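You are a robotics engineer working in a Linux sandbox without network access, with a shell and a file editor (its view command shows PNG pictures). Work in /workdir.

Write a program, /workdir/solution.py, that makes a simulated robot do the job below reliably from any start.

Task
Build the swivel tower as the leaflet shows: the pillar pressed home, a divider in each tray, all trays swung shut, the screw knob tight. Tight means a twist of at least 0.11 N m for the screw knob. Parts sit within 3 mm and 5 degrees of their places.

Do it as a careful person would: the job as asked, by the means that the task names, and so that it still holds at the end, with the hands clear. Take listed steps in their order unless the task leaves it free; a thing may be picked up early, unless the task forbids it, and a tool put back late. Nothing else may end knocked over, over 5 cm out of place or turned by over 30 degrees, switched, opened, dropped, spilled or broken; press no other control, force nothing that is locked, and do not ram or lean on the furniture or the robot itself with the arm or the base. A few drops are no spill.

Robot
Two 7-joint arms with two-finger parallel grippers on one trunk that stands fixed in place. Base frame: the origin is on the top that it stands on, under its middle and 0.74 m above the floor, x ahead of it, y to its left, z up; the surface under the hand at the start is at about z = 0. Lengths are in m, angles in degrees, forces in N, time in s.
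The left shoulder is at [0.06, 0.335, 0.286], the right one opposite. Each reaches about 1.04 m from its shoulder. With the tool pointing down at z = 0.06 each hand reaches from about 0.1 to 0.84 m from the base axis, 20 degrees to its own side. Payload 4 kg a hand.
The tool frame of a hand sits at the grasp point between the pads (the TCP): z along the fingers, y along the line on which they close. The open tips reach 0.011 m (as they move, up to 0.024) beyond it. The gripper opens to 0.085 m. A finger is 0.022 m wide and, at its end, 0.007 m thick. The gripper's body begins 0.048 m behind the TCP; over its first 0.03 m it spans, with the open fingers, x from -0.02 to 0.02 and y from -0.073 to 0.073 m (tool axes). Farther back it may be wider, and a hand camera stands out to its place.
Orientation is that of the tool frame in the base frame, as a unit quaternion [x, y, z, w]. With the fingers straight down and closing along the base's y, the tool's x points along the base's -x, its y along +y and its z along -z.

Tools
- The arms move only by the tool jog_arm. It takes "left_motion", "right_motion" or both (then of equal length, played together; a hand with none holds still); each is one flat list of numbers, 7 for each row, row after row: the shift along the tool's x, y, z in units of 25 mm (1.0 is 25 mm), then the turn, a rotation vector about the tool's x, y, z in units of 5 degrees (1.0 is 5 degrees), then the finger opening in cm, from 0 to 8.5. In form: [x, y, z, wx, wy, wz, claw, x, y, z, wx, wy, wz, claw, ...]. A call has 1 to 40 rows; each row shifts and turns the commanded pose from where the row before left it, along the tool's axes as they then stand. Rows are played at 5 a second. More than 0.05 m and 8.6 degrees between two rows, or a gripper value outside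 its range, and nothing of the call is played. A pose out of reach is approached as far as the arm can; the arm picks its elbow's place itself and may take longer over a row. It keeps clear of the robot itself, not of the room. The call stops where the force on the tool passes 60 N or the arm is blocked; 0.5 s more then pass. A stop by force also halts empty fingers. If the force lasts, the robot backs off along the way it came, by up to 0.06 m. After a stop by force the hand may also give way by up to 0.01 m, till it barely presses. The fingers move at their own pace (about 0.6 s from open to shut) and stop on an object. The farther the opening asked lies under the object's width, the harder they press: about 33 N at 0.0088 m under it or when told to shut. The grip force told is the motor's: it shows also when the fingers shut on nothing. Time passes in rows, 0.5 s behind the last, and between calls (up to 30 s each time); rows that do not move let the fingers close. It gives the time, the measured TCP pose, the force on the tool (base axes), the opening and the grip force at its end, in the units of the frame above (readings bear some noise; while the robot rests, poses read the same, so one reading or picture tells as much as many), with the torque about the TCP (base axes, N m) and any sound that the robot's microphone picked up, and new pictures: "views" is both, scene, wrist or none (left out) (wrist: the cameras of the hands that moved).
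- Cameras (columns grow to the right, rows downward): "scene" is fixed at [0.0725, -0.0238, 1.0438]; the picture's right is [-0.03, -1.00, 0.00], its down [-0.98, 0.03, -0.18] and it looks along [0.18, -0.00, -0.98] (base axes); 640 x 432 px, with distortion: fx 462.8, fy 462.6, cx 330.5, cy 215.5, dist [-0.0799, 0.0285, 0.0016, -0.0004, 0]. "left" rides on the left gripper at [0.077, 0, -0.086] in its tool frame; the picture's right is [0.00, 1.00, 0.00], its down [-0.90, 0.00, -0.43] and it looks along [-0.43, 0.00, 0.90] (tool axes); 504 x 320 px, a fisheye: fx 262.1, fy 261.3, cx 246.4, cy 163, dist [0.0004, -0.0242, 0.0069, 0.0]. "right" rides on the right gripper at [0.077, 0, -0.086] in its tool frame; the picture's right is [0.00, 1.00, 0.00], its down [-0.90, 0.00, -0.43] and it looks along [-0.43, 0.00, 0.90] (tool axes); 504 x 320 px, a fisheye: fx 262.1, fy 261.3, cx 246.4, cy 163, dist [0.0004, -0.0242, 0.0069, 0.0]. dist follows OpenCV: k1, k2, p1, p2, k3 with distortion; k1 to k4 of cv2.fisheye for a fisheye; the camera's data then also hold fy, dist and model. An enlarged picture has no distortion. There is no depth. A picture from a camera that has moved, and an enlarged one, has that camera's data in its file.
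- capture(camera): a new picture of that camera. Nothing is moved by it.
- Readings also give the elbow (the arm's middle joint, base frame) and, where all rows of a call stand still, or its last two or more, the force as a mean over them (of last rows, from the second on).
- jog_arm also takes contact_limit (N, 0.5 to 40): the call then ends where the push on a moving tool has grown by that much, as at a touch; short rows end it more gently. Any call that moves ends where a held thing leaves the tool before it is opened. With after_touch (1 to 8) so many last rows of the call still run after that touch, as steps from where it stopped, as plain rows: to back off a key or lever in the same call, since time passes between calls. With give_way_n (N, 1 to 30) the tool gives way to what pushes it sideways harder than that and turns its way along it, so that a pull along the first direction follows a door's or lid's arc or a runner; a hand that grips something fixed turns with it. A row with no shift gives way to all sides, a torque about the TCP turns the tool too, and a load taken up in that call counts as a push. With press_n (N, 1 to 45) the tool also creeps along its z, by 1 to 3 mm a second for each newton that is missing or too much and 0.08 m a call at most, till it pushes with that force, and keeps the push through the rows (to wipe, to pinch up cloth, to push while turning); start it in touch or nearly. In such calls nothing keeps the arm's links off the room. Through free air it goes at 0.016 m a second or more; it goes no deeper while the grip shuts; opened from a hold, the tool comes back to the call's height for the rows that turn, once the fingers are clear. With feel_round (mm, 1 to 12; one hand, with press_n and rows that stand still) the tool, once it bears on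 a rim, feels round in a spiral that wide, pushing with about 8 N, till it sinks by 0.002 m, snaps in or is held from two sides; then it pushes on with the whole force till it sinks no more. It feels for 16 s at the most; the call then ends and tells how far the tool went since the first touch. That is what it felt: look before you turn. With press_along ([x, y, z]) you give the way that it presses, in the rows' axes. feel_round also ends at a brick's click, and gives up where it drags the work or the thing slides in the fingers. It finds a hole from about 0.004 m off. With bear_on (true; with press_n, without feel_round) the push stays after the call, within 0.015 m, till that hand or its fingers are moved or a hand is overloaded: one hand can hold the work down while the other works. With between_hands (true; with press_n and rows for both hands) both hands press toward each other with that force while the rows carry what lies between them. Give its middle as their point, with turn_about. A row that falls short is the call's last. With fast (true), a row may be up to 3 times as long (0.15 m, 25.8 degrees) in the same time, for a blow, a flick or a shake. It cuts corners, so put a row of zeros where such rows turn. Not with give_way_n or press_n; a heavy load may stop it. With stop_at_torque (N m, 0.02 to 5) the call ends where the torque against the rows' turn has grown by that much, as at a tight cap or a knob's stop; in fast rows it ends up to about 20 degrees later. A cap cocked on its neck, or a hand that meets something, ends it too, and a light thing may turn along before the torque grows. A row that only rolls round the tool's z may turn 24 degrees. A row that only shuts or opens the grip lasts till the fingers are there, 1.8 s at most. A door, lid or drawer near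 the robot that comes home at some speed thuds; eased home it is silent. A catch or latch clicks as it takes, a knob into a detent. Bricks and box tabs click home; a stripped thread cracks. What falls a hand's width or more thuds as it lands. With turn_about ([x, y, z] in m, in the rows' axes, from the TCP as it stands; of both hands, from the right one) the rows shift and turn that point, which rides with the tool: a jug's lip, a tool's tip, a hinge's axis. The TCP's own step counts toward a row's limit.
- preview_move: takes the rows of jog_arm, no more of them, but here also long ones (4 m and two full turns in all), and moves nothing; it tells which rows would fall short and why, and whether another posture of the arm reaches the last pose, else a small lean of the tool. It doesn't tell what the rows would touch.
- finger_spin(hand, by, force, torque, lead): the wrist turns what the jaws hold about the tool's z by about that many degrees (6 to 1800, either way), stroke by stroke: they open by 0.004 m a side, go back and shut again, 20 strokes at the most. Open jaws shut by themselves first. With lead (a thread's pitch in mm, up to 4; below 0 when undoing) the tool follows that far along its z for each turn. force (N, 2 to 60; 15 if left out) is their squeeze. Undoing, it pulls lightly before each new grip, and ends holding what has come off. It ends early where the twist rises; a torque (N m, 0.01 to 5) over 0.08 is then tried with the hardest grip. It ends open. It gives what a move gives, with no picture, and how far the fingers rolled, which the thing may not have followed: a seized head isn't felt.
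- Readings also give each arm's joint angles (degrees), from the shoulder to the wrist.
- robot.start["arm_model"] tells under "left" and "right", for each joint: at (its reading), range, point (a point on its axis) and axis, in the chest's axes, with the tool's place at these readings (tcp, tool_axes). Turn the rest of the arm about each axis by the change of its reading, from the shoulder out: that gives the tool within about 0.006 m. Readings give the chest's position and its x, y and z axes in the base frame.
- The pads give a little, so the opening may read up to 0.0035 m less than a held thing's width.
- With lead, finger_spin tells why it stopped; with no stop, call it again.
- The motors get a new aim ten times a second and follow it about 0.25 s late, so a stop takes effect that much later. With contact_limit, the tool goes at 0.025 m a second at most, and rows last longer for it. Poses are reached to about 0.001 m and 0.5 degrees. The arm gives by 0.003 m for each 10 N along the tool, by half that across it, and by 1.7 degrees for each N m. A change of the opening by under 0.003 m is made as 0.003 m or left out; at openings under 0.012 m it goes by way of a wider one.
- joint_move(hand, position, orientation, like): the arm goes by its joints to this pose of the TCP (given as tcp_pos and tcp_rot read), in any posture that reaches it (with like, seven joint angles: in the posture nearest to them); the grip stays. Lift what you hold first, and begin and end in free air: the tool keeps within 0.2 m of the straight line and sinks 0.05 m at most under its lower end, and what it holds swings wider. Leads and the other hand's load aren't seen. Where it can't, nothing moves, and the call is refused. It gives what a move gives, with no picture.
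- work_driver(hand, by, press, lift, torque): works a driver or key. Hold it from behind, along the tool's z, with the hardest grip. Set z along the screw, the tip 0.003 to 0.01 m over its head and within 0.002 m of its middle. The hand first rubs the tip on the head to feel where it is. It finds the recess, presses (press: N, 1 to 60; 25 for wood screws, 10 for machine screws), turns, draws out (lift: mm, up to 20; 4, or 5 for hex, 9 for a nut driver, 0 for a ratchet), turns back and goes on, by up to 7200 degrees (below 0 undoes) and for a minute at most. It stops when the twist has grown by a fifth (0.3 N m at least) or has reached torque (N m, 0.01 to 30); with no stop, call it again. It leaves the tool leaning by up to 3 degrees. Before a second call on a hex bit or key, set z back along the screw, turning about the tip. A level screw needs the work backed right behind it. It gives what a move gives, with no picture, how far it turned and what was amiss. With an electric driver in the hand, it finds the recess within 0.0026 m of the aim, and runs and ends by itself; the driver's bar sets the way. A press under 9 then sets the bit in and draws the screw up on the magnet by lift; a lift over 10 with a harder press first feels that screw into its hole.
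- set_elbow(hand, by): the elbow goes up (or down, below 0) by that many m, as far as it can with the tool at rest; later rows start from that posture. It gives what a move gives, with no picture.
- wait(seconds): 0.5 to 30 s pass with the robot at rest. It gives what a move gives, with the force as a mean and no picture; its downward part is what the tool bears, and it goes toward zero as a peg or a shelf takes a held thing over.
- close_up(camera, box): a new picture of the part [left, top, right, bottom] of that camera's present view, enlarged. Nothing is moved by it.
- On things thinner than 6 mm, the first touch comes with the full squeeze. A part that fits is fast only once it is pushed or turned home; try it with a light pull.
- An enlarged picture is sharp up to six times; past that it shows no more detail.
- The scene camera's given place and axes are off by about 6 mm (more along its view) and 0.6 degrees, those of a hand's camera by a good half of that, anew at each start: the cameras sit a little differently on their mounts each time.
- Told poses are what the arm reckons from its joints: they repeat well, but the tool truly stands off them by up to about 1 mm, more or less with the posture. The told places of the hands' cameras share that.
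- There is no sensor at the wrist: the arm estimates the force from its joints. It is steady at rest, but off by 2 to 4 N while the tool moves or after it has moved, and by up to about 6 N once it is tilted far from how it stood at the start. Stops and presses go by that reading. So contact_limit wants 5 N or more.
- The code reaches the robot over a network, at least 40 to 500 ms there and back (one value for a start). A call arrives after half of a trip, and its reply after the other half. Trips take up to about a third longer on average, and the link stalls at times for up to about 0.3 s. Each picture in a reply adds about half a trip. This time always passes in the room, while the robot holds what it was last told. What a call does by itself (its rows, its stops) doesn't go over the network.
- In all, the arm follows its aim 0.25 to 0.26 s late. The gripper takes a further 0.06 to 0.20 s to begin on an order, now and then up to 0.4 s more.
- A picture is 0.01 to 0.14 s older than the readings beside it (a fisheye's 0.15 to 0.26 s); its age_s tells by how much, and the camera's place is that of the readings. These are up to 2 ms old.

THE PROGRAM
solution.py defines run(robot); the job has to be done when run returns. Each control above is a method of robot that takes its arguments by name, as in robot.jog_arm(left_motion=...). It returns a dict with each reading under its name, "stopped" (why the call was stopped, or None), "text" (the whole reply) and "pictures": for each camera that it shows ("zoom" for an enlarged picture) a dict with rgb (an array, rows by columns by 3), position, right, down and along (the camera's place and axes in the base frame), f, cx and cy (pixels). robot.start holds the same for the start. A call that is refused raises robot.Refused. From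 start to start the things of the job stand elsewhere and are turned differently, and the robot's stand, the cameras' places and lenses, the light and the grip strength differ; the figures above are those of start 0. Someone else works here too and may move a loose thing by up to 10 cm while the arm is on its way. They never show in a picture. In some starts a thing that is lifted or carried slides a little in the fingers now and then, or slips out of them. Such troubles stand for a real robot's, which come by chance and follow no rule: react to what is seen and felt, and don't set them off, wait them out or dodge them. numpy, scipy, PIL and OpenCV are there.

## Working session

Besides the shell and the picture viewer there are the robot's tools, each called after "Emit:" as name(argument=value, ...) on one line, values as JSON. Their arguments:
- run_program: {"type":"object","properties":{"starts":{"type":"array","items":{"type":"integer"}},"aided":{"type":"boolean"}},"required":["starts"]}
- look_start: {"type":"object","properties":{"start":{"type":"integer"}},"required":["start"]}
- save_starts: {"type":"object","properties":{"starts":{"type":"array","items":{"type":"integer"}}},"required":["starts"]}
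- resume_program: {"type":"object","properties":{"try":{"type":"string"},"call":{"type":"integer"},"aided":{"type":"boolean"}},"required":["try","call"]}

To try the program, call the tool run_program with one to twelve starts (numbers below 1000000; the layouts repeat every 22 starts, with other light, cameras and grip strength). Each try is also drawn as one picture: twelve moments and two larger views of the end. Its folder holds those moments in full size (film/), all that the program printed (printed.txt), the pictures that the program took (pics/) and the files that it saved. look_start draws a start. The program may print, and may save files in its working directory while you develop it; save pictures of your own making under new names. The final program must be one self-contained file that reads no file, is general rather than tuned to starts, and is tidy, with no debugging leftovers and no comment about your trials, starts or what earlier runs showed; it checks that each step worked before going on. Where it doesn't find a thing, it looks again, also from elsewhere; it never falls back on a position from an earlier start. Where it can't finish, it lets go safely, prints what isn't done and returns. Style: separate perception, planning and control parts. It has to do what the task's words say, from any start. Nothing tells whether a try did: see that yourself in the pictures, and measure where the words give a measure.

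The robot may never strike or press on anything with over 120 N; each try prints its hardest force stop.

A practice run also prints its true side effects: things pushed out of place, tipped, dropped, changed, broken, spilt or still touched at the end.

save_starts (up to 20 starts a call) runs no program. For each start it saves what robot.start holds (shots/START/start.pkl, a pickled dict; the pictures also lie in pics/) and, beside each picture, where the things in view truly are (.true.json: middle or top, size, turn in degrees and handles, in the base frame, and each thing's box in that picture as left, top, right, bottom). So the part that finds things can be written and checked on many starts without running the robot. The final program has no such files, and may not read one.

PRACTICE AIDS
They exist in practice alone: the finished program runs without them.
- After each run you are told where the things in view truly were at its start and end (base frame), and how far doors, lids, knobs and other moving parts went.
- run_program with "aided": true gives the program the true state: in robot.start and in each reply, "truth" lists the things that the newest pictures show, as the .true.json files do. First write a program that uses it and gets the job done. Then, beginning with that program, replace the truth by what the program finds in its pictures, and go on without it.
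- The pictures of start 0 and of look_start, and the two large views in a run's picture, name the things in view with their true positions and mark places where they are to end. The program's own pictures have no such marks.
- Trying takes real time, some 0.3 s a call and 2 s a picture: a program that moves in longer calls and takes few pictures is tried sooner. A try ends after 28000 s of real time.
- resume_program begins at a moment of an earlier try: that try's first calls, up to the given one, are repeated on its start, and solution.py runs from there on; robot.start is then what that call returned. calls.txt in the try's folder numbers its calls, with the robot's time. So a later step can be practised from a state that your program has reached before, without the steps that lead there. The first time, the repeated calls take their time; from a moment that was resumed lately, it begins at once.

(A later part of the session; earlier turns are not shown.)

Emit:
run_program(starts=[33,35,36,37,38,39,40,41,22,23,24,25])

```text
start 33: the program ran to its end; ended at 678 s after 386 calls; force stops 0; side effects: none; picture: runs/024_start33/film.png
truly, at the start (base frame, m): tower foot middle [0.225, 0.252, 0.076], turned 166.0 degrees; blue round tray middle [0.164, 0.055, 0.012], turned 141.0 degrees; white divider middle [0.48, 0.067, 0.018], turned 0.0 degrees; green round tray middle [0.248, 0.524, 0.012], turned -90.0 degrees; white divider middle [0.48, 0.041, 0.018], turned 0.0 degrees; yellow round tray middle [0.337, 0.047, 0.012], turned -158.0 degrees; white divider middle [0.48, 0.015, 0.018], turned 0.0 degrees; orange round tray middle [0.21, 0.412, 0.012], turned -82.0 degrees; white divider middle [0.48, -0.011, 0.018], turned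 0.0 degrees; red round tray middle [0.391, 0.423, 0.012], turned 70.0 degrees; white divider middle [0.48, -0.037, 0.018], turned 0.0 degrees; tower lid middle [0.4, 0.275, 0.012], turned -78.0 degrees; white pillar middle [0.475, 0.17, 0.068], turned -90.0 degrees; screw knob middle [0.36, 0.157, 0.011], turned 95.0 degrees; jute twine reel middle [0.395, 0.515, 0.022], turned -90.0 degrees; sloping panel middle [0.355, -0.137, 0.043], turned -90.0 degrees
truly, at the end (base frame, m): tower foot middle [0.227, 0.246, 0.076], turned 155.0 degrees; blue round tray middle [0.222, 0.251, 0.027], turned 155.0 degrees; green round tray middle [0.222, 0.251, 0.051], turned 155.0 degrees; yellow round tray middle [0.222, 0.251, 0.075], turned 155.0 degrees; orange round tray middle [0.222, 0.251, 0.099], turned 154.0 degrees; red round tray middle [0.222, 0.251, 0.123], turned 154.0 degrees; white divider middle [0.226, 0.256, 0.124], turned 155.0 degrees; tower lid middle [0.228, 0.243, 0.148], turned 154.0 degrees; white pillar middle [0.27, 0.236, 0.08], turned -85.0 degrees; screw knob middle [0.203, 0.21, 0.154], turned 85.0 degrees; black thread reel middle [0.225, -0.09, 0.017], turned -90.0 degrees; leaflet middle [-0.355, 0.882, 0.133], turned 0.0 degrees; jute twine reel middle [0.395, 0.515, 0.022], turned -90.0 degrees; sloping panel middle [0.355, -0.137, 0.043], turned -90.0 degrees
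orange tray: the fingers closed to 0.0 mm
stroke 248 448 sunk 1.2 tower -0.1 False
stroke 248 696 sunk 1.2 tower -0.0 False
stroke 247 942 sunk 1.7 tower -0.3 False
stroke 248 1190 sunk 1.0 tower -0.7 False
stroke 248 1438 sunk 0.7 tower -0.2 False
stroke 248 1685 sunk 1.2 tower -0.3 False
stroke 248 1934 sunk 0.9 tower 0.3 False
stroke 176 2109 sunk 1.1 tower -0.2 False
stroke 16 2126 sunk 0.1 tower -0.1 False
stroke 16 2142 sunk 0.1 tower 0.2 False
stroke 16 2157 sunk 0.9 tower -0.1 False
stroke 16 2173 sunk 0.3 tower -0.2 False
stroke 16 2189 sunk 0.1 tower -9.3 False
The tower is built.

start 35: the program ran to its end; ended at 593 s after 191 calls; force stops 0; side effects: none; picture: runs/024_start35/film.png
truly, at the start (base frame, m): tower foot middle [0.215, 0.53, 0.076], turned 106.0 degrees; blue round tray middle [0.181, 0.379, 0.012], turned 88.0 degrees; white divider middle [0.48, 0.367, 0.018], turned 0.0 degrees; green round tray middle [0.106, 0.798, 0.012], turned 86.0 degrees; white divider middle [0.48, 0.341, 0.018], turned 0.0 degrees; yellow round tray middle [0.301, 0.333, 0.012], turned 178.0 degrees; white divider middle [0.48, 0.315, 0.018], turned 0.0 degrees; orange round tray middle [0.266, 0.715, 0.012], turned -104.0 degrees; white divider middle [0.48, 0.289, 0.018], turned 0.0 degrees; red round tray middle [0.435, 0.709, 0.012], turned -109.0 degrees; white divider middle [0.48, 0.263, 0.018], turned 0.0 degrees; tower lid middle [0.382, 0.56, 0.012], turned -87.0 degrees; white pillar middle [0.475, 0.47, 0.068], turned -90.0 degrees; screw knob middle [0.424, 0.45, 0.011], turned -162.0 degrees; sloping panel middle [0.355, 0.061, 0.043], turned -90.0 degrees; sloping panel middle [0.355, 0.095, 0.043], turned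 -90.0 degrees
truly, at the end (base frame, m): tower foot middle [0.214, 0.529, 0.076], turned 107.0 degrees; blue round tray middle [0.214, 0.535, 0.027], turned 106.0 degrees; white divider middle [0.48, 0.367, 0.018], turned 0.0 degrees; green round tray middle [0.106, 0.798, 0.012], turned 86.0 degrees; white divider middle [0.48, 0.341, 0.018], turned 0.0 degrees; yellow round tray middle [0.301, 0.333, 0.012], turned 178.0 degrees; white divider middle [0.48, 0.315, 0.018], turned 0.0 degrees; orange round tray middle [0.266, 0.715, 0.012], turned -104.0 degrees; white divider middle [0.48, 0.289, 0.018], turned 0.0 degrees; red round tray middle [0.435, 0.709, 0.012], turned -109.0 degrees; white divider middle [0.48, 0.263, 0.018], turned 0.0 degrees; tower lid middle [0.382, 0.56, 0.012], turned -87.0 degrees; white pillar middle [0.235, 0.491, 0.08], turned -74.0 degrees; screw knob middle [0.424, 0.45, 0.011], turned -162.0 degrees; sloping panel middle [0.355, 0.163, 0.043], turned -90.0 degrees; sloping panel middle [0.355, 0.061, 0.043], turned -90.0 degrees
divider of the blue tray: no hand can get at it
divider of the blue tray: no hand can get at it
divider of the blue tray: no hand can get at it
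divider of the blue tray: no hand can get at it
divider of the blue tray: no hand can get at it
divider of the blue tray: no hand can get at it
divider of the blue tray: no hand can get at it
divider of the blue tray: no hand can get at it
divider of the blue tray: no hand can get at it
divider of the blue tray: no hand can get at it
Stopped, as the divider of the blue tray would not go into its place. Not done: divider of the blue tray, green tray, divider of the green tray, yellow tray, divider of the yellow tray, orange tray, divider of the orange tray, red tray, divider of the red tray, lid, knob, tightening.

start 36: the program ran to its end; ended at 651 s after 390 calls; force stops 0; side effects: none; picture: runs/024_start36/film.png
truly, at the start (base frame, m): tower foot middle [0.198, -0.053, 0.076], turned 101.0 degrees; blue round tray middle [0.23, -0.276, 0.012], turned 172.0 degrees; white divider middle [0.48, -0.233, 0.018], turned 0.0 degrees; green round tray middle [0.116, 0.155, 0.012], turned 19.0 degrees; white divider middle [0.48, -0.259, 0.018], turned 0.0 degrees; yellow round tray middle [0.375, -0.271, 0.012], turned -160.0 degrees; white divider middle [0.48, -0.285, 0.018], turned 0.0 degrees; orange round tray middle [0.268, 0.113, 0.012], turned -74.0 degrees; white divider middle [0.48, -0.311, 0.018], turned 0.0 degrees; red round tray middle [0.44, 0.113, 0.012], turned -77.0 degrees; white divider middle [0.48, -0.337, 0.018], turned 0.0 degrees; tower lid middle [0.423, -0.037, 0.012], turned 157.0 degrees; white pillar middle [0.475, -0.13, 0.068], turned -90.0 degrees; screw knob middle [0.29, -0.39, 0.011], turned -71.0 degrees; leaflet middle [0.639, -0.09, 0.133], turned -90.0 degrees; yellow pot lid middle [0.49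, -0.448, 0.013], turned -90.0 degrees
truly, at the end (base frame, m): tower foot middle [0.188, -0.071, 0.076], turned 80.0 degrees; blue round tray middle [0.191, -0.065, 0.027], turned 81.0 degrees; green round tray middle [0.191, -0.066, 0.051], turned 80.0 degrees; yellow round tray middle [0.192, -0.066, 0.075], turned 81.0 degrees; orange round tray middle [0.192, -0.066, 0.099], turned 81.0 degrees; red round tray middle [0.192, -0.066, 0.123], turned 81.0 degrees; tower lid middle [0.185, -0.073, 0.148], turned 81.0 degrees; white pillar middle [0.189, -0.115, 0.08], turned -130.0 degrees; screw knob middle [0.146, -0.058, 0.154], turned -53.0 degrees; sloping panel middle [0.355, -0.471, 0.043], turned -90.0 degrees; sloping panel middle [0.355, -0.437, 0.043], turned -90.0 degrees; sloping panel middle [0.355, -0.505, 0.043], turned -90.0 degrees; sloping panel middle [0.355, -0.539, 0.043], turned -90.0 degrees; yellow pot lid middle [0.49, -0.448, 0.013], turned -90.0 degrees; orange pot lid middle [0.49, -0.528, 0.013], turned -90.0 degrees; black thread reel middle [0.225, -0.39, 0.017], turned -90.0 degrees
yellow tray: the fingers met something on their way
stroke 248 448 sunk 0.9 tower 0.4 False
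stroke 248 695 sunk 2.1 tower -0.3 False
stroke 247 940 sunk 2.8 tower -1.0 False
stroke 248 1188 sunk 2.3 tower -0.5 False
stroke 248 1435 sunk 2.7 tower -0.4 False
stroke 248 1684 sunk 2.7 tower -0.3 False
stroke 247 1929 sunk 2.3 tower -0.7 False
stroke 181 2109 sunk 2.0 tower -0.7 False
stroke 16 2125 sunk 0.0 tower 0.1 False
stroke 16 2142 sunk 0.1 tower 0.1 False
stroke 16 2157 sunk 0.1 tower -0.1 False
stroke 16 2174 sunk 0.1 tower 0.2 False
stroke 16 2190 sunk 1.0 tower -0.5 False
stroke 16 2206 sunk 0.2 tower 0.2 False
stroke 16 2221 sunk 0.4 tower -3.1 False
stroke 16 2238 sunk 0.6 tower -14.2 False
The tower is built.

start 37: the program ran to its end; ended at 868 s after 422 calls; force stops 0; side effects: none; picture: runs/024_start37/film.png
truly, at the start (base frame, m): tower foot middle [0.253, 0.245, 0.076], turned -92.0 degrees; blue round tray middle [0.132, 0.076, 0.012], turned 171.0 degrees; white divider middle [0.48, 0.067, 0.018], turned 0.0 degrees; green round tray middle [0.215, 0.539, 0.012], turned 83.0 degrees; white divider middle [0.48, 0.041, 0.018], turned 0.0 degrees; yellow round tray middle [0.335, 0.062, 0.012], turned -7.0 degrees; white divider middle [0.48, 0.015, 0.018], turned 0.0 degrees; orange round tray middle [0.197, 0.4, 0.012], turned -12.0 degrees; white divider middle [0.48, -0.011, 0.018], turned 0.0 degrees; red round tray middle [0.414, 0.395, 0.012], turned -82.0 degrees; white divider middle [0.48, -0.037, 0.018], turned 0.0 degrees; tower lid middle [0.388, 0.276, 0.012], turned -90.0 degrees; white pillar middle [0.475, 0.17, 0.068], turned -90.0 degrees; screw knob middle [0.147, 0.188, 0.011], turned 57.0 degrees; jute twine reel middle [0.395, 0.515, 0.022], turned -90.0 degrees; sloping panel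 middle [0.355, -0.137, 0.043], turned -90.0 degrees
truly, at the end (base frame, m): tower foot middle [0.259, 0.247, 0.076], turned -93.0 degrees; blue round tray middle [0.256, 0.241, 0.027], turned -93.0 degrees; green round tray middle [0.256, 0.241, 0.051], turned -93.0 degrees; yellow round tray middle [0.255, 0.241, 0.075], turned -93.0 degrees; orange round tray middle [0.256, 0.241, 0.099], turned -94.0 degrees; white divider middle [0.249, 0.243, 0.1], turned 86.0 degrees; red round tray middle [0.256, 0.241, 0.123], turned -93.0 degrees; white divider middle [0.25, 0.242, 0.124], turned 87.0 degrees; tower lid middle [0.261, 0.249, 0.148], turned -93.0 degrees; white pillar middle [0.252, 0.291, 0.08], turned -63.0 degrees; screw knob middle [0.301, 0.239, 0.154], turned -140.0 degrees; jute twine reel middle [0.395, 0.515, 0.022], turned -90.0 degrees; leaflet middle [0.638, 0.207, 0.133], turned -88.0 degrees; big cardboard bundle middle [0.465, 0.77, 0.018], turned -90.0 degrees; black thread reel middle [0.225, -0.09, 0.017], turned -90.0 degrees; sloping panel middle [0.355, -0.137, 0.043], turned -90.0 degrees
green tray: the fingers closed to 0.0 mm
divider of the orange tray: the right arm fell short: stopped in row 11 (right hand): the held thing left the tool; the commanded pose is now the measured one
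stroke 248 456 sunk 13.3 tower 0.4 False
stroke 248 704 sunk 1.0 tower 0.0 False
stroke 248 951 sunk 2.4 tower -0.0 False
stroke 248 1199 sunk 1.6 tower -0.4 False
stroke 248 1447 sunk 1.9 tower -0.4 False
stroke 248 1695 sunk 1.6 tower -0.3 False
stroke 248 1943 sunk 1.6 tower -0.1 False
stroke 167 2109 sunk 0.9 tower 0.0 False
stroke 16 2125 sunk 0.1 tower 0.1 False
stroke 16 2141 sunk 0.2 tower 0.1 False
stroke 16 2157 sunk 0.1 tower -0.2 False
stroke 16 2173 sunk 0.1 tower -0.0 False
stroke 16 2189 sunk 0.1 tower 0.1 False
stroke 16 2205 sunk 0.1 tower -0.2 False
stroke 16 2221 sunk 0.1 tower -0.1 False
stroke 16 2236 sunk 0.2 tower 0.0 False
stroke 16 2252 sunk 4.4 tower 0.0 False
stroke 16 2269 sunk 4.7 tower -0.4 False
The tower is built.

start 38: the program ran to its end; ended at 1100 s after 427 calls; force stops 0; side effects: none; picture: runs/024_start38/film.png
truly, at the start (base frame, m): tower foot middle [0.239, -0.185, 0.076], turned -35.0 degrees; blue round tray middle [0.22, -0.362, 0.012], turned 91.0 degrees; white divider middle [0.48, -0.333, 0.018], turned 0.0 degrees; green round tray middle [0.217, 0.12, 0.012], turned -94.0 degrees; white divider middle [0.48, -0.359, 0.018], turned 0.0 degrees; yellow round tray middle [0.349, -0.364, 0.012], turned -165.0 degrees; white divider middle [0.48, -0.385, 0.018], turned 0.0 degrees; orange round tray middle [0.184, 0.003, 0.012], turned -83.0 degrees; white divider middle [0.48, -0.411, 0.018], turned 0.0 degrees; red round tray middle [0.417, 0.01, 0.012], turned 103.0 degrees; white divider middle [0.48, -0.437, 0.018], turned 0.0 degrees; tower lid middle [0.412, -0.129, 0.012], turned -100.0 degrees; white pillar middle [0.475, -0.23, 0.068], turned -90.0 degrees; screw knob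 middle [0.336, -0.469, 0.011], turned -103.0 degrees; leaflet middle [0.644, -0.202, 0.133], turned -90.0 degrees; sloping panel middle [0.355, -0.537, 0.043], turned -90.0 degrees
truly, at the end (base frame, m): tower foot middle [0.24, -0.183, 0.076], turned -34.0 degrees; blue round tray middle [0.244, -0.188, 0.027], turned -35.0 degrees; white divider middle [0.24, -0.193, 0.1], turned -35.0 degrees; green round tray middle [0.244, -0.188, 0.051], turned -35.0 degrees; white divider middle [0.48, -0.359, 0.018], turned 0.0 degrees; yellow round tray middle [0.244, -0.188, 0.075], turned -35.0 degrees; orange round tray middle [0.244, -0.188, 0.099], turned -35.0 degrees; red round tray middle [0.244, -0.189, 0.123], turned -34.0 degrees; white divider middle [0.239, -0.194, 0.076], turned -35.0 degrees; tower lid middle [0.412, -0.129, 0.012], turned -100.0 degrees; white pillar middle [0.199, -0.167, 0.08], turned -50.0 degrees; screw knob middle [0.336, -0.469, 0.011], turned -103.0 degrees; tall slotted panel middle [0.504, -0.8, 0.037], turned -90.0 degrees; medium slotted panel middle [0.47, -0.8, 0.03], turned -90.0 degrees; low slotted panel middle [0.436, -0.8, 0.023], turned -90.0 degrees; leaflet middle [0.638, -0.8, 0.133], turned -90.0 degrees
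divider of the blue tray: it found no way there; nothing moved
divider of the orange tray: no hand can get at it
divider of the red tray: no hand can get at it
divider of the red tray: no hand can get at it
divider of the red tray: no hand can get at it
divider of the red tray: no hand can get at it
divider of the red tray: no hand can get at it
divider of the red tray: no hand can get at it
divider of the red tray: no hand can get at it
divider of the red tray: no hand can get at it
divider of the red tray: no hand can get at it
divider of the red tray: no hand can get at it
Stopped, as the divider of the red tray would not go into its place. Not done: divider of the red tray, lid, knob, tightening.

start 39: the program ran to its end; ended at 777 s after 394 calls; force stops 0; side effects: none; picture: runs/024_start39/film.png
truly, at the start (base frame, m): tower foot middle [0.299, 0.261, 0.076], turned -90.0 degrees; blue round tray middle [0.243, -0.004, 0.012], turned -88.0 degrees; white divider middle [0.48, 0.067, 0.018], turned 0.0 degrees; green round tray middle [0.283, 0.525, 0.012], turned -78.0 degrees; white divider middle [0.48, 0.041, 0.018], turned 0.0 degrees; yellow round tray middle [0.198, 0.117, 0.012], turned -169.0 degrees; white divider middle [0.48, 0.015, 0.018], turned 0.0 degrees; orange round tray middle [0.268, 0.411, 0.012], turned -89.0 degrees; white divider middle [0.48, -0.011, 0.018], turned 0.0 degrees; red round tray middle [0.444, 0.397, 0.012], turned -88.0 degrees; white divider middle [0.48, -0.037, 0.018], turned 0.0 degrees; tower lid middle [0.439, 0.28, 0.012], turned -86.0 degrees; white pillar middle [0.475, 0.17, 0.068], turned -90.0 degrees; screw knob middle [0.341, 0.162, 0.011], turned -6.0 degrees;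 jute twine reel middle [0.395, 0.515, 0.022], turned -90.0 degrees; big cardboard bundle middle [0.465, 0.77, 0.018], turned -90.0 degrees
truly, at the end (base frame, m): tower foot middle [0.302, 0.267, 0.076], turned -103.0 degrees; blue round tray middle [0.298, 0.261, 0.027], turned -102.0 degrees; green round tray middle [0.298, 0.261, 0.051], turned -102.0 degrees; yellow round tray middle [0.298, 0.262, 0.075], turned -102.0 degrees; orange round tray middle [0.297, 0.261, 0.099], turned -102.0 degrees; white divider middle [0.291, 0.262, 0.124], turned 78.0 degrees; red round tray middle [0.297, 0.261, 0.123], turned -102.0 degrees; tower lid middle [0.305, 0.269, 0.148], turned -102.0 degrees; white pillar middle [0.302, 0.311, 0.08], turned -88.0 degrees; screw knob middle [0.342, 0.252, 0.154], turned -170.0 degrees; jute twine reel middle [0.395, 0.515, 0.022], turned -90.0 degrees; leaflet middle [0.639, 0.21, 0.133], turned -90.0 degrees; big cardboard bundle middle [0.465, 0.77, 0.018], turned -90.0 degrees; black thread reel middle [0.225, -0.09, 0.017], turned -90.0 degrees; sloping panel middle [0.355, -0.137, 0.043], turned -90.0 degrees
divider of the blue tray: it met something above its place
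stroke 248 456 sunk 1.9 tower 0.5 False
stroke 248 704 sunk 2.4 tower 0.1 False
stroke 248 952 sunk 2.6 tower -0.2 False
stroke 248 1201 sunk 2.1 tower -0.1 False
stroke 248 1448 sunk 1.8 tower -0.1 False
stroke 247 1695 sunk 1.5 tower -0.1 False
stroke 248 1942 sunk 1.0 tower -0.1 False
stroke 168 2110 sunk 1.5 tower -0.2 False
stroke 16 2126 sunk 0.0 tower -0.1 True
stroke 16 2142 sunk 0.7 tower -0.2 False
stroke 16 2158 sunk -0.1 tower 0.2 False
stroke 16 2174 sunk 0.2 tower 0.1 False
stroke 16 2189 sunk 0.2 tower -0.0 False
stroke 16 2205 sunk 0.4 tower -8.4 False
The tower is built.

start 40: the program ran to its end; ended at 823 s after 422 calls; force stops 1, the hardest at 60 N; side effects: none; picture: runs/024_start40/film.png
truly, at the start (base frame, m): tower foot middle [0.224, -0.081, 0.076], turned -102.0 degrees; blue round tray middle [0.176, -0.239, 0.012], turned -101.0 degrees; white divider middle [0.48, -0.183, 0.018], turned 0.0 degrees; green round tray middle [0.203, 0.257, 0.012], turned 175.0 degrees; white divider middle [0.48, -0.209, 0.018], turned 0.0 degrees; yellow round tray middle [0.375, -0.221, 0.012], turned -160.0 degrees; white divider middle [0.48, -0.235, 0.018], turned 0.0 degrees; orange round tray middle [0.187, 0.119, 0.012], turned 173.0 degrees; white divider middle [0.48, -0.261, 0.018], turned 0.0 degrees; red round tray middle [0.336, 0.16, 0.012], turned 102.0 degrees; white divider middle [0.48, -0.287, 0.018], turned 0.0 degrees; tower lid middle [0.472, 0.051, 0.012], turned -3.0 degrees; white pillar middle [0.475, -0.08, 0.068], turned -90.0 degrees; screw knob middle [0.388, -0.328, 0.011], turned -80.0 degrees; sloping panel middle [0.355, -0.387, 0.043], turned -90.0 degrees; yellow pot lid middle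 [0.49, -0.398, 0.013], turned -90.0 degrees
truly, at the end (base frame, m): tower foot middle [0.227, -0.084, 0.076], turned -102.0 degrees; blue round tray middle [0.224, -0.089, 0.027], turned -103.0 degrees; green round tray middle [0.224, -0.089, 0.051], turned -103.0 degrees; yellow round tray middle [0.224, -0.089, 0.075], turned -103.0 degrees; orange round tray middle [0.224, -0.089, 0.099], turned -103.0 degrees; red round tray middle [0.224, -0.089, 0.123], turned -103.0 degrees; white divider middle [0.217, -0.088, 0.124], turned 77.0 degrees; tower lid middle [0.23, -0.082, 0.148], turned -102.0 degrees; white pillar middle [0.227, -0.04, 0.08], turned -123.0 degrees; screw knob middle [0.268, -0.099, 0.154], turned -39.0 degrees; jute twine reel middle [0.395, 0.265, 0.022], turned -90.0 degrees; black thread reel middle [0.225, -0.34, 0.017], turned -90.0 degrees; sloping panel middle [0.355, -0.387, 0.043], turned -90.0 degrees; leaflet middle [0.641, -0.024, 0.133], turned -91.0 degrees; sloping panel middle [0.355, -0.421, 0.043], turned -90.0 degrees; sloping panel middle [0.355, -0.455, 0.043], turned -90.0 degrees
green tray: the fingers closed to 0.0 mm
green tray: the left arm fell short: stopped in row 8 (left hand): the force on the tool passed its limit at 60 N (the readings are from after the stop); the commanded pose is now the measured one
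red tray: its sleeve caught on the rod
stroke 248 441 sunk 0.8 tower -0.1 False
stroke 248 689 sunk 1.8 tower 0.4 False
stroke 247 936 sunk 2.0 tower -0.3 False
stroke 248 1184 sunk 0.6 tower 1.1 False
stroke 248 1433 sunk 2.9 tower -0.7 False
stroke 248 1680 sunk 2.2 tower -0.2 False
stroke 248 1928 sunk 1.1 tower -0.0 False
stroke 182 2108 sunk 2.7 tower 0.4 False
stroke 16 2125 sunk 0.1 tower 0.3 True
stroke 16 2141 sunk 1.1 tower -0.5 False
stroke 16 2157 sunk 1.1 tower 0.5 False
stroke 16 2172 sunk 0.8 tower 0.3 False
stroke 16 2189 sunk 1.2 tower -0.1 False
stroke 16 2204 sunk 0.7 tower 0.2 False
stroke 16 2220 sunk 2.9 tower -0.1 False
The tower is built.

start 41: the program ran to its end; ended at 801 s after 465 calls; force stops 0; side effects: none; picture: runs/024_start41/film.png
truly, at the start (base frame, m): tower foot middle [0.296, 0.211, 0.076], turned -177.0 degrees; blue round tray middle [0.143, 0.047, 0.012], turned 134.0 degrees; white divider middle [0.48, 0.067, 0.018], turned 0.0 degrees; green round tray middle [0.282, 0.53, 0.012], turned -86.0 degrees; white divider middle [0.48, 0.041, 0.018], turned 0.0 degrees; yellow round tray middle [0.319, 0.041, 0.012], turned -104.0 degrees; white divider middle [0.48, 0.015, 0.018], turned 0.0 degrees; orange round tray middle [0.213, 0.361, 0.012], turned -89.0 degrees; white divider middle [0.48, -0.011, 0.018], turned 0.0 degrees; red round tray middle [0.47, 0.414, 0.012], turned 169.0 degrees; white divider middle [0.48, -0.037, 0.018], turned 0.0 degrees; tower lid middle [0.436, 0.257, 0.012], turned -91.0 degrees; white pillar middle [0.475, 0.17, 0.068], turned -90.0 degrees; screw knob middle [0.599, -0.067, 0.011], turned 85.0 degrees; jute twine reel middle [0.395, 0.515, 0.022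], turned -90.0 degrees; sloping panel middle [0.355, -0.137, 0.043], turned -90.0 degrees
truly, at the end (base frame, m): tower foot middle [0.296, 0.209, 0.076], turned 180.0 degrees; blue round tray middle [0.29, 0.211, 0.027], turned 179.0 degrees; green round tray middle [0.29, 0.211, 0.051], turned 179.0 degrees; yellow round tray middle [0.29, 0.212, 0.075], turned 180.0 degrees; orange round tray middle [0.29, 0.212, 0.099], turned 180.0 degrees; red round tray middle [0.29, 0.212, 0.123], turned 180.0 degrees; white divider middle [0.292, 0.219, 0.124], turned 0.0 degrees; tower lid middle [0.299, 0.206, 0.148], turned 179.0 degrees; white pillar middle [0.34, 0.218, 0.08], turned -90.0 degrees; screw knob middle [0.29, 0.166, 0.154], turned 117.0 degrees; jute twine reel middle [0.395, 0.515, 0.022], turned -90.0 degrees; black thread reel middle [0.225, -0.09, 0.017], turned -90.0 degrees; sloping panel middle [0.355, -0.137, 0.043], turned -90.0 degrees; leaflet middle [0.639, 0.21, 0.133], turned -90.0 degrees; sloping panel middle [0.355, -0.171, 0.043], turned -90.0 degrees; big cardboard bundle middle [0.465, 0.77, 0.018], turned -90.0 degrees
divider of the blue tray: it met something above its place
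divider of the blue tray: it met something above its place
divider of the blue tray: it met something above its place
divider of the blue tray: it met something above its place
divider of the yellow tray: the right arm fell short: stopped in row 5 (right hand): the held thing left the tool; the commanded pose is now the measured one
stroke 247 439 sunk 3.1 tower -0.3 False
stroke 248 687 sunk 2.9 tower -0.2 False
stroke 248 934 sunk 2.6 tower -0.1 False
stroke 248 1181 sunk 2.5 tower -0.0 False
stroke 248 1429 sunk 2.3 tower -0.1 False
stroke 248 1676 sunk 2.5 tower -0.3 False
stroke 248 1924 sunk 2.6 tower -0.3 False
stroke 186 2109 sunk 2.5 tower 0.3 False
stroke 16 2125 sunk 0.0 tower -0.2 False
stroke 16 2142 sunk 0.3 tower -0.2 False
stroke 16 2158 sunk 0.0 tower -0.2 False
stroke 14 2172 sunk 0.0 tower 0.1 False
stroke 16 2188 sunk 1.3 tower -0.2 False
stroke 16 2204 sunk 0.1 tower 0.2 False
stroke 16 2220 sunk 0.2 tower -0.3 False
stroke 16 2235 sunk 0.4 tower 0.2 False
stroke 16 2251 sunk 3.1 tower -0.6 False
stroke 16 2267 sunk 3.2 tower 0.4 False
The tower is built.

start 22: the program ran to its end; ended at 742 s after 374 calls; force stops 0; side effects: none; picture: runs/024_start22/film.png
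truly, at the start (base frame, m): tower foot middle [0.259, -0.058, 0.076], turned 17.0 degrees; blue round tray middle [0.276, -0.271, 0.012], turned -22.0 degrees; white divider middle [0.48, -0.233, 0.018], turned 0.0 degrees; green round tray middle [0.207, 0.213, 0.012], turned -80.0 degrees; white divider middle [0.48, -0.259, 0.018], turned 0.0 degrees; yellow round tray middle [0.396, -0.148, 0.012], turned -1.0 degrees; white divider middle [0.48, -0.285, 0.018], turned 0.0 degrees; orange round tray middle [0.266, 0.096, 0.012], turned -78.0 degrees; white divider middle [0.48, -0.311, 0.018], turned 0.0 degrees; red round tray middle [0.449, 0.125, 0.012], turned 102.0 degrees; white divider middle [0.48, -0.337, 0.018], turned 0.0 degrees; tower lid middle [0.419, -0.006, 0.012], turned -77.0 degrees; white pillar middle [0.475, -0.13, 0.068], turned -90.0 degrees; screw knob middle [0.379, -0.297, 0.011], turned 85.0 degrees; jute twine reel middle [0.395, 0.215, 0.022], turned -90.0 degrees; leaflet middle [0.639, -0.09, 0.133], turned -90.0 degrees
truly, at the end (base frame, m): tower foot middle [0.261, -0.054, 0.076], turned 7.0 degrees; blue round tray middle [0.267, -0.055, 0.027], turned 7.0 degrees; green round tray middle [0.267, -0.055, 0.051], turned 7.0 degrees; yellow round tray middle [0.267, -0.056, 0.075], turned 7.0 degrees; orange round tray middle [0.267, -0.055, 0.099], turned 7.0 degrees; red round tray middle [0.267, -0.055, 0.123], turned 7.0 degrees; tower lid middle [0.258, -0.052, 0.148], turned 7.0 degrees; white pillar middle [0.219, -0.068, 0.08], turned -69.0 degrees; screw knob middle [0.262, -0.01, 0.154], turned -88.0 degrees; grooved base middle [0.3, -0.7, 0.008], turned -90.0 degrees; sloping panel middle [0.355, -0.539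, 0.043], turned -90.0 degrees; sloping panel middle [0.355, -0.505, 0.043], turned -90.0 degrees; red pot lid middle [0.22, -0.5, 0.013], turned -90.0 degrees; jute twine reel middle [0.395, 0.215, 0.022], turned -90.0 degrees; low slotted panel middle [0.436, -0.7, 0.023], turned -90.0 degrees; sloping panel middle [0.355, -0.471, 0.043], turned -90.0 degrees
stroke 248 446 sunk 1.8 tower -0.1 False
stroke 247 692 sunk 0.8 tower -0.4 False
stroke 248 939 sunk 2.1 tower -0.0 False
stroke 248 1186 sunk 2.0 tower -0.3 False
stroke 247 1434 sunk 2.2 tower -0.3 False
stroke 248 1681 sunk 2.4 tower -0.1 False
stroke 248 1930 sunk 2.8 tower -0.2 False
stroke 180 2110 sunk 2.2 tower -0.4 False
stroke 16 2126 sunk 0.1 tower -0.1 False
stroke 16 2142 sunk 0.1 tower 0.1 False
stroke 16 2158 sunk 0.0 tower 0.1 False
stroke 16 2174 sunk 0.1 tower 0.0 False
stroke 16 2189 sunk 0.2 tower 0.0 False
stroke 16 2205 sunk 0.2 tower -0.2 False
stroke 16 2221 sunk 1.9 tower -1.2 False
stroke 16 2236 sunk 2.3 tower -4.4 False
The tower is built.

start 23: the program ran to its end; ended at 802 s after 378 calls; force stops 0; side effects: none; picture: runs/024_start23/film.png
truly, at the start (base frame, m): tower foot middle [0.169, -0.089, 0.076], turned -13.0 degrees; blue round tray middle [0.208, -0.273, 0.012], turned -140.0 degrees; white divider middle [0.48, -0.233, 0.018], turned 0.0 degrees; green round tray middle [0.285, 0.225, 0.012], turned -158.0 degrees; white divider middle [0.48, -0.259, 0.018], turned 0.0 degrees; yellow round tray middle [0.35, -0.309, 0.012], turned -165.0 degrees; white divider middle [0.48, -0.285, 0.018], turned 0.0 degrees; orange round tray middle [0.17, 0.063, 0.012], turned -81.0 degrees; white divider middle [0.48, -0.311, 0.018], turned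 0.0 degrees; red round tray middle [0.447, 0.108, 0.012], turned -108.0 degrees; white divider middle [0.48, -0.337, 0.018], turned 0.0 degrees; tower lid middle [0.463, -0.041, 0.012], turned -92.0 degrees; white pillar middle [0.475, -0.13, 0.068], turned -90.0 degrees; screw knob middle [0.371, -0.14, 0.011], turned 10.0 degrees; jute twine reel middle [0.395, 0.215, 0.022], turned -90.0 degrees; sloping panel middle [0.355, -0.437, 0.043], turned -90.0 degrees
truly, at the end (base frame, m): tower foot middle [0.162, -0.083, 0.076], turned -21.0 degrees; blue round tray middle [0.167, -0.087, 0.027], turned -21.0 degrees; green round tray middle [0.167, -0.088, 0.051], turned -21.0 degrees; yellow round tray middle [0.167, -0.088, 0.075], turned -21.0 degrees; orange round tray middle [0.167, -0.088, 0.099], turned -21.0 degrees; red round tray middle [0.167, -0.088, 0.123], turned -21.0 degrees; tower lid middle [0.16, -0.08, 0.148], turned -21.0 degrees; white pillar middle [0.118, -0.076, 0.08], turned -50.0 degrees; screw knob middle [0.183, -0.045, 0.154], turned 19.0 degrees; sloping panel middle [0.355, -0.471, 0.043], turned -90.0 degrees; sloping panel middle [0.355, -0.437, 0.043], turned -90.0 degrees; sloping panel middle [0.355, -0.505, 0.043], turned -90.0 degrees; sloping panel middle [0.355, -0.539, 0.043], turned -90.0 degrees; yellow pot lid middle [0.49, -0.448, 0.013], turned -90.0 degrees; orange pot lid middle [0.49, -0.528, 0.013], turned -90.0 degrees; black thread reel middle [0.225, -0.39, 0.017], turned -90.0 degrees
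stroke 248 446 sunk 0.6 tower 0.3 False
stroke 248 694 sunk 0.7 tower 0.5 False
stroke 247 940 sunk 1.5 tower -0.1 False
stroke 247 1185 sunk 1.1 tower 0.2 False
stroke 248 1432 sunk 1.0 tower 0.2 False
stroke 248 1679 sunk 0.5 tower -0.0 False
stroke 247 1925 sunk 1.1 tower 0.0 False
stroke 185 2110 sunk 0.7 tower -0.2 False
stroke 16 2127 sunk 0.1 tower 0.0 False
stroke 16 2143 sunk 0.4 tower 0.0 False
stroke 16 2159 sunk 0.5 tower 0.2 False
stroke 15 2173 sunk 0.4 tower -0.5 False
stroke 16 2180 sunk 0.5 tower -1.9 True
stroke 16 2195 sunk 0.8 tower -7.2 False
The tower is built.

start 24: the program ran to its end; ended at 698 s after 359 calls; force stops 0; side effects: none; picture: runs/024_start24/film.png
truly, at the start (base frame, m): tower foot middle [0.193, 0.019, 0.076], turned 37.0 degrees; blue round tray middle [0.206, -0.16, 0.012], turned -154.0 degrees; white divider middle [0.48, -0.133, 0.018], turned 0.0 degrees; green round tray middle [0.249, 0.329, 0.012], turned 61.0 degrees; white divider middle [0.48, -0.159, 0.018], turned 0.0 degrees; yellow round tray middle [0.335, -0.188, 0.012], turned -165.0 degrees; white divider middle [0.48, -0.185, 0.018], turned 0.0 degrees; orange round tray middle [0.245, 0.193, 0.012], turned -69.0 degrees; white divider middle [0.48, -0.211, 0.018], turned 0.0 degrees; red round tray middle [0.391, 0.219, 0.012], turned 88.0 degrees; white divider middle [0.48, -0.237, 0.018], turned 0.0 degrees; tower lid middle [0.435, 0.101, 0.012], turned -87.0 degrees; white pillar middle [0.475, -0.03, 0.068], turned -90.0 degrees; screw knob middle [0.332, 0.011, 0.011], turned -168.0 degrees; jute twine reel middle [0.395, 0.315, 0.022], turned -90.0 degrees; sloping panel middle [0.355, -0.337, 0.043], turned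 -90.0 degrees
truly, at the end (base frame, m): tower foot middle [0.182, 0.023, 0.076], turned 28.0 degrees; blue round tray middle [0.189, 0.024, 0.027], turned 29.0 degrees; green round tray middle [0.189, 0.024, 0.051], turned 29.0 degrees; yellow round tray middle [0.189, 0.024, 0.075], turned 29.0 degrees; white divider middle [0.193, 0.019, 0.076], turned -151.0 degrees; orange round tray middle [0.189, 0.024, 0.099], turned 29.0 degrees; white divider middle [0.192, 0.019, 0.1], turned 29.0 degrees; red round tray middle [0.19, 0.024, 0.123], turned 30.0 degrees; white divider middle [0.193, 0.018, 0.124], turned 30.0 degrees; tower lid middle [0.179, 0.024, 0.148], turned 28.0 degrees; white pillar middle [0.148, -0.005, 0.08], turned -62.0 degrees; screw knob middle [0.167, 0.064, 0.154], turned -169.0 degrees; big cardboard bundle middle [0.465, 0.57, 0.018], turned -90.0 degrees; jute twine reel middle [0.395, 0.315, 0.022], turned -90.0 degrees; black thread reel middle [0.225, -0.29, 0.017], turned -90.0 degrees
stroke 248 440 sunk 0.9 tower -0.1 False
stroke 248 687 sunk 1.6 tower -0.5 False
stroke 248 935 sunk 1.1 tower -0.5 False
stroke 248 1182 sunk 0.7 tower -1.8 False
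stroke 248 1431 sunk 1.0 tower -0.0 False
stroke 248 1680 sunk 1.1 tower -0.2 False
stroke 248 1930 sunk 0.8 tower -0.2 False
stroke 180 2110 sunk 0.8 tower 0.3 False
stroke 16 2126 sunk 0.1 tower -0.2 False
stroke 16 2142 sunk 0.0 tower 0.1 False
stroke 16 2158 sunk 0.1 tower -0.4 False
stroke 16 2173 sunk 0.0 tower -0.3 False
stroke 16 2190 sunk 1.4 tower -3.8 False
The tower is built.

start 25: the program ran to its end; ended at 742 s after 368 calls; force stops 0; side effects: none; picture: runs/024_start25/film.png
truly, at the start (base frame, m): tower foot middle [0.262, -0.054, 0.076], turned 74.0 degrees; blue round tray middle [0.186, -0.24, 0.012], turned 156.0 degrees; white divider middle [0.48, -0.233, 0.018], turned 0.0 degrees; green round tray middle [0.261, 0.223, 0.012], turned -100.0 degrees; white divider middle [0.48, -0.259, 0.018], turned 0.0 degrees; yellow round tray middle [0.35, -0.295, 0.012], turned 79.0 degrees; white divider middle [0.48, -0.285, 0.018], turned 0.0 degrees; orange round tray middle [0.248, 0.105, 0.012], turned -84.0 degrees; white divider middle [0.48, -0.311, 0.018], turned 0.0 degrees; red round tray middle [0.462, 0.104, 0.012], turned -92.0 degrees; white divider middle [0.48, -0.337, 0.018], turned 0.0 degrees; tower lid middle [0.414, -0.014, 0.012], turned -87.0 degrees; white pillar middle [0.475, -0.13, 0.068], turned -90.0 degrees; screw knob middle [0.574, -0.347, 0.011], turned -66.0 degrees; leaflet middle [0.644, -0.088, 0.133], turned -90.0 degrees; jute twine reel middle [0.395, 0.215, 0.022], turned -90.0 degrees
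truly, at the end (base frame, m): tower foot middle [0.255, -0.05, 0.076], turned 61.0 degrees; blue round tray middle [0.261, -0.046, 0.027], turned 61.0 degrees; green round tray middle [0.26, -0.045, 0.051], turned 61.0 degrees; yellow round tray middle [0.261, -0.045, 0.075], turned 61.0 degrees; white divider middle [0.266, -0.049, 0.076], turned -119.0 degrees; orange round tray middle [0.26, -0.046, 0.099], turned 61.0 degrees; white divider middle [0.265, -0.05, 0.1], turned 60.0 degrees; red round tray middle [0.261, -0.046, 0.123], turned 61.0 degrees; white divider middle [0.266, -0.05, 0.124], turned 60.0 degrees; tower lid middle [0.252, -0.051, 0.148], turned 61.0 degrees; white pillar middle [0.242, -0.092, 0.08], turned -120.0 degrees; screw knob middle [0.221, -0.023, 0.154], turned 160.0 degrees; big cardboard bundle middle [0.465, 0.47, 0.018], turned -90.0 degrees; jute twine reel middle [0.395, 0.215, 0.022], turned -90.0 degrees; black thread reel middle [0.225, -0.39, 0.017], turned -90.0 degrees; leaflet middle [0.644, -0.088, 0.133], turned -90.0 degrees
stroke 248 449 sunk 4.5 tower -0.0 False
stroke 248 698 sunk 1.2 tower 0.3 False
stroke 248 945 sunk 2.6 tower -0.5 False
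stroke 248 1192 sunk 2.6 tower -2.8 False
stroke 248 1440 sunk 1.3 tower -1.4 False
stroke 248 1689 sunk 2.8 tower -1.6 False
stroke 248 1937 sunk 3.1 tower -1.5 False
stroke 173 2110 sunk 1.6 tower -0.9 False
stroke 16 2126 sunk 1.0 tower -1.1 False
stroke 16 2143 sunk 0.3 tower -0.2 False
stroke 16 2159 sunk 0.1 tower -0.1 False
stroke 16 2175 sunk 0.2 tower -0.0 False
stroke 16 2190 sunk -0.3 tower 2.7 False
stroke 16 2207 sunk -0.3 tower -0.8 False
stroke 16 2222 sunk 1.3 tower -5.6 False
The tower is built.
```

```bash
cd /workdir; cat dev/replay.py dev/snap.py dev/r2.py dev/resume.sh; ls runs/024_start38; head -30 runs/024_start38/calls.txt
```

```text
"""replay(run) -> events: every fit with its views, the call number and the truth."""
import sys, pickle, copy, importlib.util, io, contextlib
sys.path.insert(0,'/workdir/dev')
import cv2, numpy as np
class End(BaseException): pass
def load(path):
    out=[]
    with open(path,'rb') as f:
        while True:
            try: out.append(pickle.load(f))
            except EOFError: return out
def decode(r):
    if isinstance(r,dict) and r.get('pictures'):
        r=dict(r,pictures={k:dict(p,rgb=cv2.imdecode(p['rgb'],cv2.IMREAD_COLOR)) for k,p in r['pictures'].items()})
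    return r
class Fake:
    class Refused(Exception): pass
    def __init__(s,log,upto=None):
        s.log,s.n,s.upto=log,0,upto or len(log)-1; s.start=decode(log[0][2]); s.truth=log[0][2].get('truth',[])
    def __getattr__(s,name):
        def call(**kw):
            s.n+=1
            if s.n>s.upto: raise End('end')
            was,_,r=s.log[s.n]
            if was!=name: raise End(f'diverged at {s.n}: {was} != {name}')
            if isinstance(r,str): raise s.Refused(r)
            s.truth=r.get('truth',s.truth); return decode(r)
        return call
def module(path):
    spec=importlib.util.spec_from_file_location('sol',path); m=importlib.util.module_from_spec(spec); sys.modules['sol']=m; spec.loader.exec_module(m); return m
def replay(run,upto=None,code=None,hooks=('fit_on_table','fit_in_tower','fit_divider','fit_in_hand','fit_turnable'),quiet=False):
    m=module(code or f'/workdir/runs/{run}/solution.py'); robot=Fake(load(f'/workdir/runs/{run}/log.pkl'),upto); events=[]; depth=[0]
    def wrap(name):
        f=getattr(m,name)
        def g(body,views,*a,**k):
            before=body.pose.copy(); depth[0]+=1
            solids=a[0] if a else []
            try: res=f(body,views,*a,**k)
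            finally: depth[0]-=1
            if depth[0]==0:
                vs=views if isinstance(views,list) else [views]
                vs=[copy.copy(v) for v in vs]
                for v in vs: v.cover=list(v.cover)
                events.append(dict(fn=name,n=robot.n,caller=sys._getframe(1).f_code.co_name,before=before,body=copy.copy(body),views=vs,solids=list(solids),res=res,truth=robot.truth,args=a))
            return res
        setattr(m,name,g)
    for h in hooks:
        if hasattr(m,h): wrap(h)
    m.print=lambda *a,**k: (quiet or print(f'[{robot.n}]',*a))
    if getattr(m,'SNAP',None): m._Rec=lambda r,p=None:r; job=m._job(robot)
    else: job=m.Job(robot)
    robot._n=0; robot._save=lambda *a:None
    try: m._go(job) if hasattr(m,'_go') else job.run()
    except End as e: quiet or print(e)
    except (KeyError,RuntimeError) as e: print("Error",e)
    return m,job,robot,events
"""snap.py run call: state of the job after that call (by the run's own code) -> dev/snap.pkl; builds solution.py to go on from there."""
from replay import *; import os
run,n=sys.argv[1],int(sys.argv[2])
code=open(f'/workdir/runs/{run}/solution.py').read()
m,job,robot,ev=replay(run,n,quiet=True,hooks=()); assert robot.n>n,('diverged',robot.n)
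names={getattr(m,k):k for k in ('TRAY','DIVIDER','PILLAR','LID','KNOB','FOOT','STAND','RACK')}
sc=job.scene; pack=lambda d:{k:(names[b.shape],b.pose) for k,b in d.items()}
last=next(x[2] for x in robot.log[n::-1] if isinstance(x[2],dict) and 'left_tcp_pos' in x[2])
pickle.dump(dict(start=robot.start,last=last,foot=sc.foot,fixed=pack(sc.fixed),loose=pack(sc.loose),built=pack(sc.built),
  arms={s:(a.mount.error,a.mount.weight,a.aim,a.claw) for s,a in job.arms.items()},last_seen=job.last_seen,screwed=getattr(job,'screwed',0.0),
  working=job.working and job.working.side,step=job.step.name,hold=job.hold and (job.hold.arm.side,job.step.name,job.hold.grip.pose,job.hold.tool)),open(f'/workdir/dev/snap_{run}_{n}.pkl','wb'))
print('built',list(sc.built),'hold',bool(job.hold))
os.system(f'/workdir/dev/resume.sh {run} {n}')
from util import *; from replay import *
run=sys.argv[1]; ids=eval(sys.argv[3]); m,job,robot,ev=replay(run,int(sys.argv[2]),quiet=True)
ims=[]
for i in ids:
    e=ev[i]; v=e['views'][0]
    ims.append(overlay(v,[e['body']],e['solids'],scale=1.25 if v.size[1]>400 else 2,crop=630,label=f"{i} n{e['n']} {e['caller']} {float(e['res']):.2f}"))
    print(i,e['n'],e['caller'],round(float(e['res']),2),(e['body'].pose[:3,3]/MM).round(1),round(yaw_of(e['body'].pose),1))
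    for t in e['truth']:
        if norm(np.array(t['centre'][:2])-e['body'].pose[:2,3])<0.06: print('    ',t['name'],(true_pose(t)[:3,3]/MM).round(1),t['yaw'],t['tilt'])
save(ims,3)
#!/bin/bash
# resume.sh run call  (needs dev/snap.py run call once)
cd /workdir; echo "SNAP = '/workdir/dev/snap_$1_$2.pkl'" > /tmp/resume.py; ./build.sh dev/rec.py /tmp/resume.py ${@:3}
calls.txt
film
film.png
log.pkl
pics
printed.txt
solution.py
1 2.4 s jog_arm
2 2.7 s capture
3 3.2 s capture
4 4.5 s jog_arm
5 4.8 s capture
6 5.4 s capture
7 6.7 s jog_arm
8 7.0 s capture
9 7.5 s capture
10 20.1 s jog_arm
11 35.9 s joint_move
12 37.5 s jog_arm
13 38.7 s jog_arm
14 39.0 s close_up
15 40.5 s jog_arm
16 42.3 s jog_arm
17 43.7 s jog_arm
18 45.3 s jog_arm
19 46.8 s jog_arm
20 49.3 s jog_arm
21 49.6 s capture
22 51.8 s jog_arm
23 52.1 s close_up
24 53.9 s jog_arm
25 55.5 s jog_arm
26 58.7 s jog_arm
27 59.9 s jog_arm
28 61.5 s jog_arm
29 62.8 s jog_arm
30 63.1 s close_up
```

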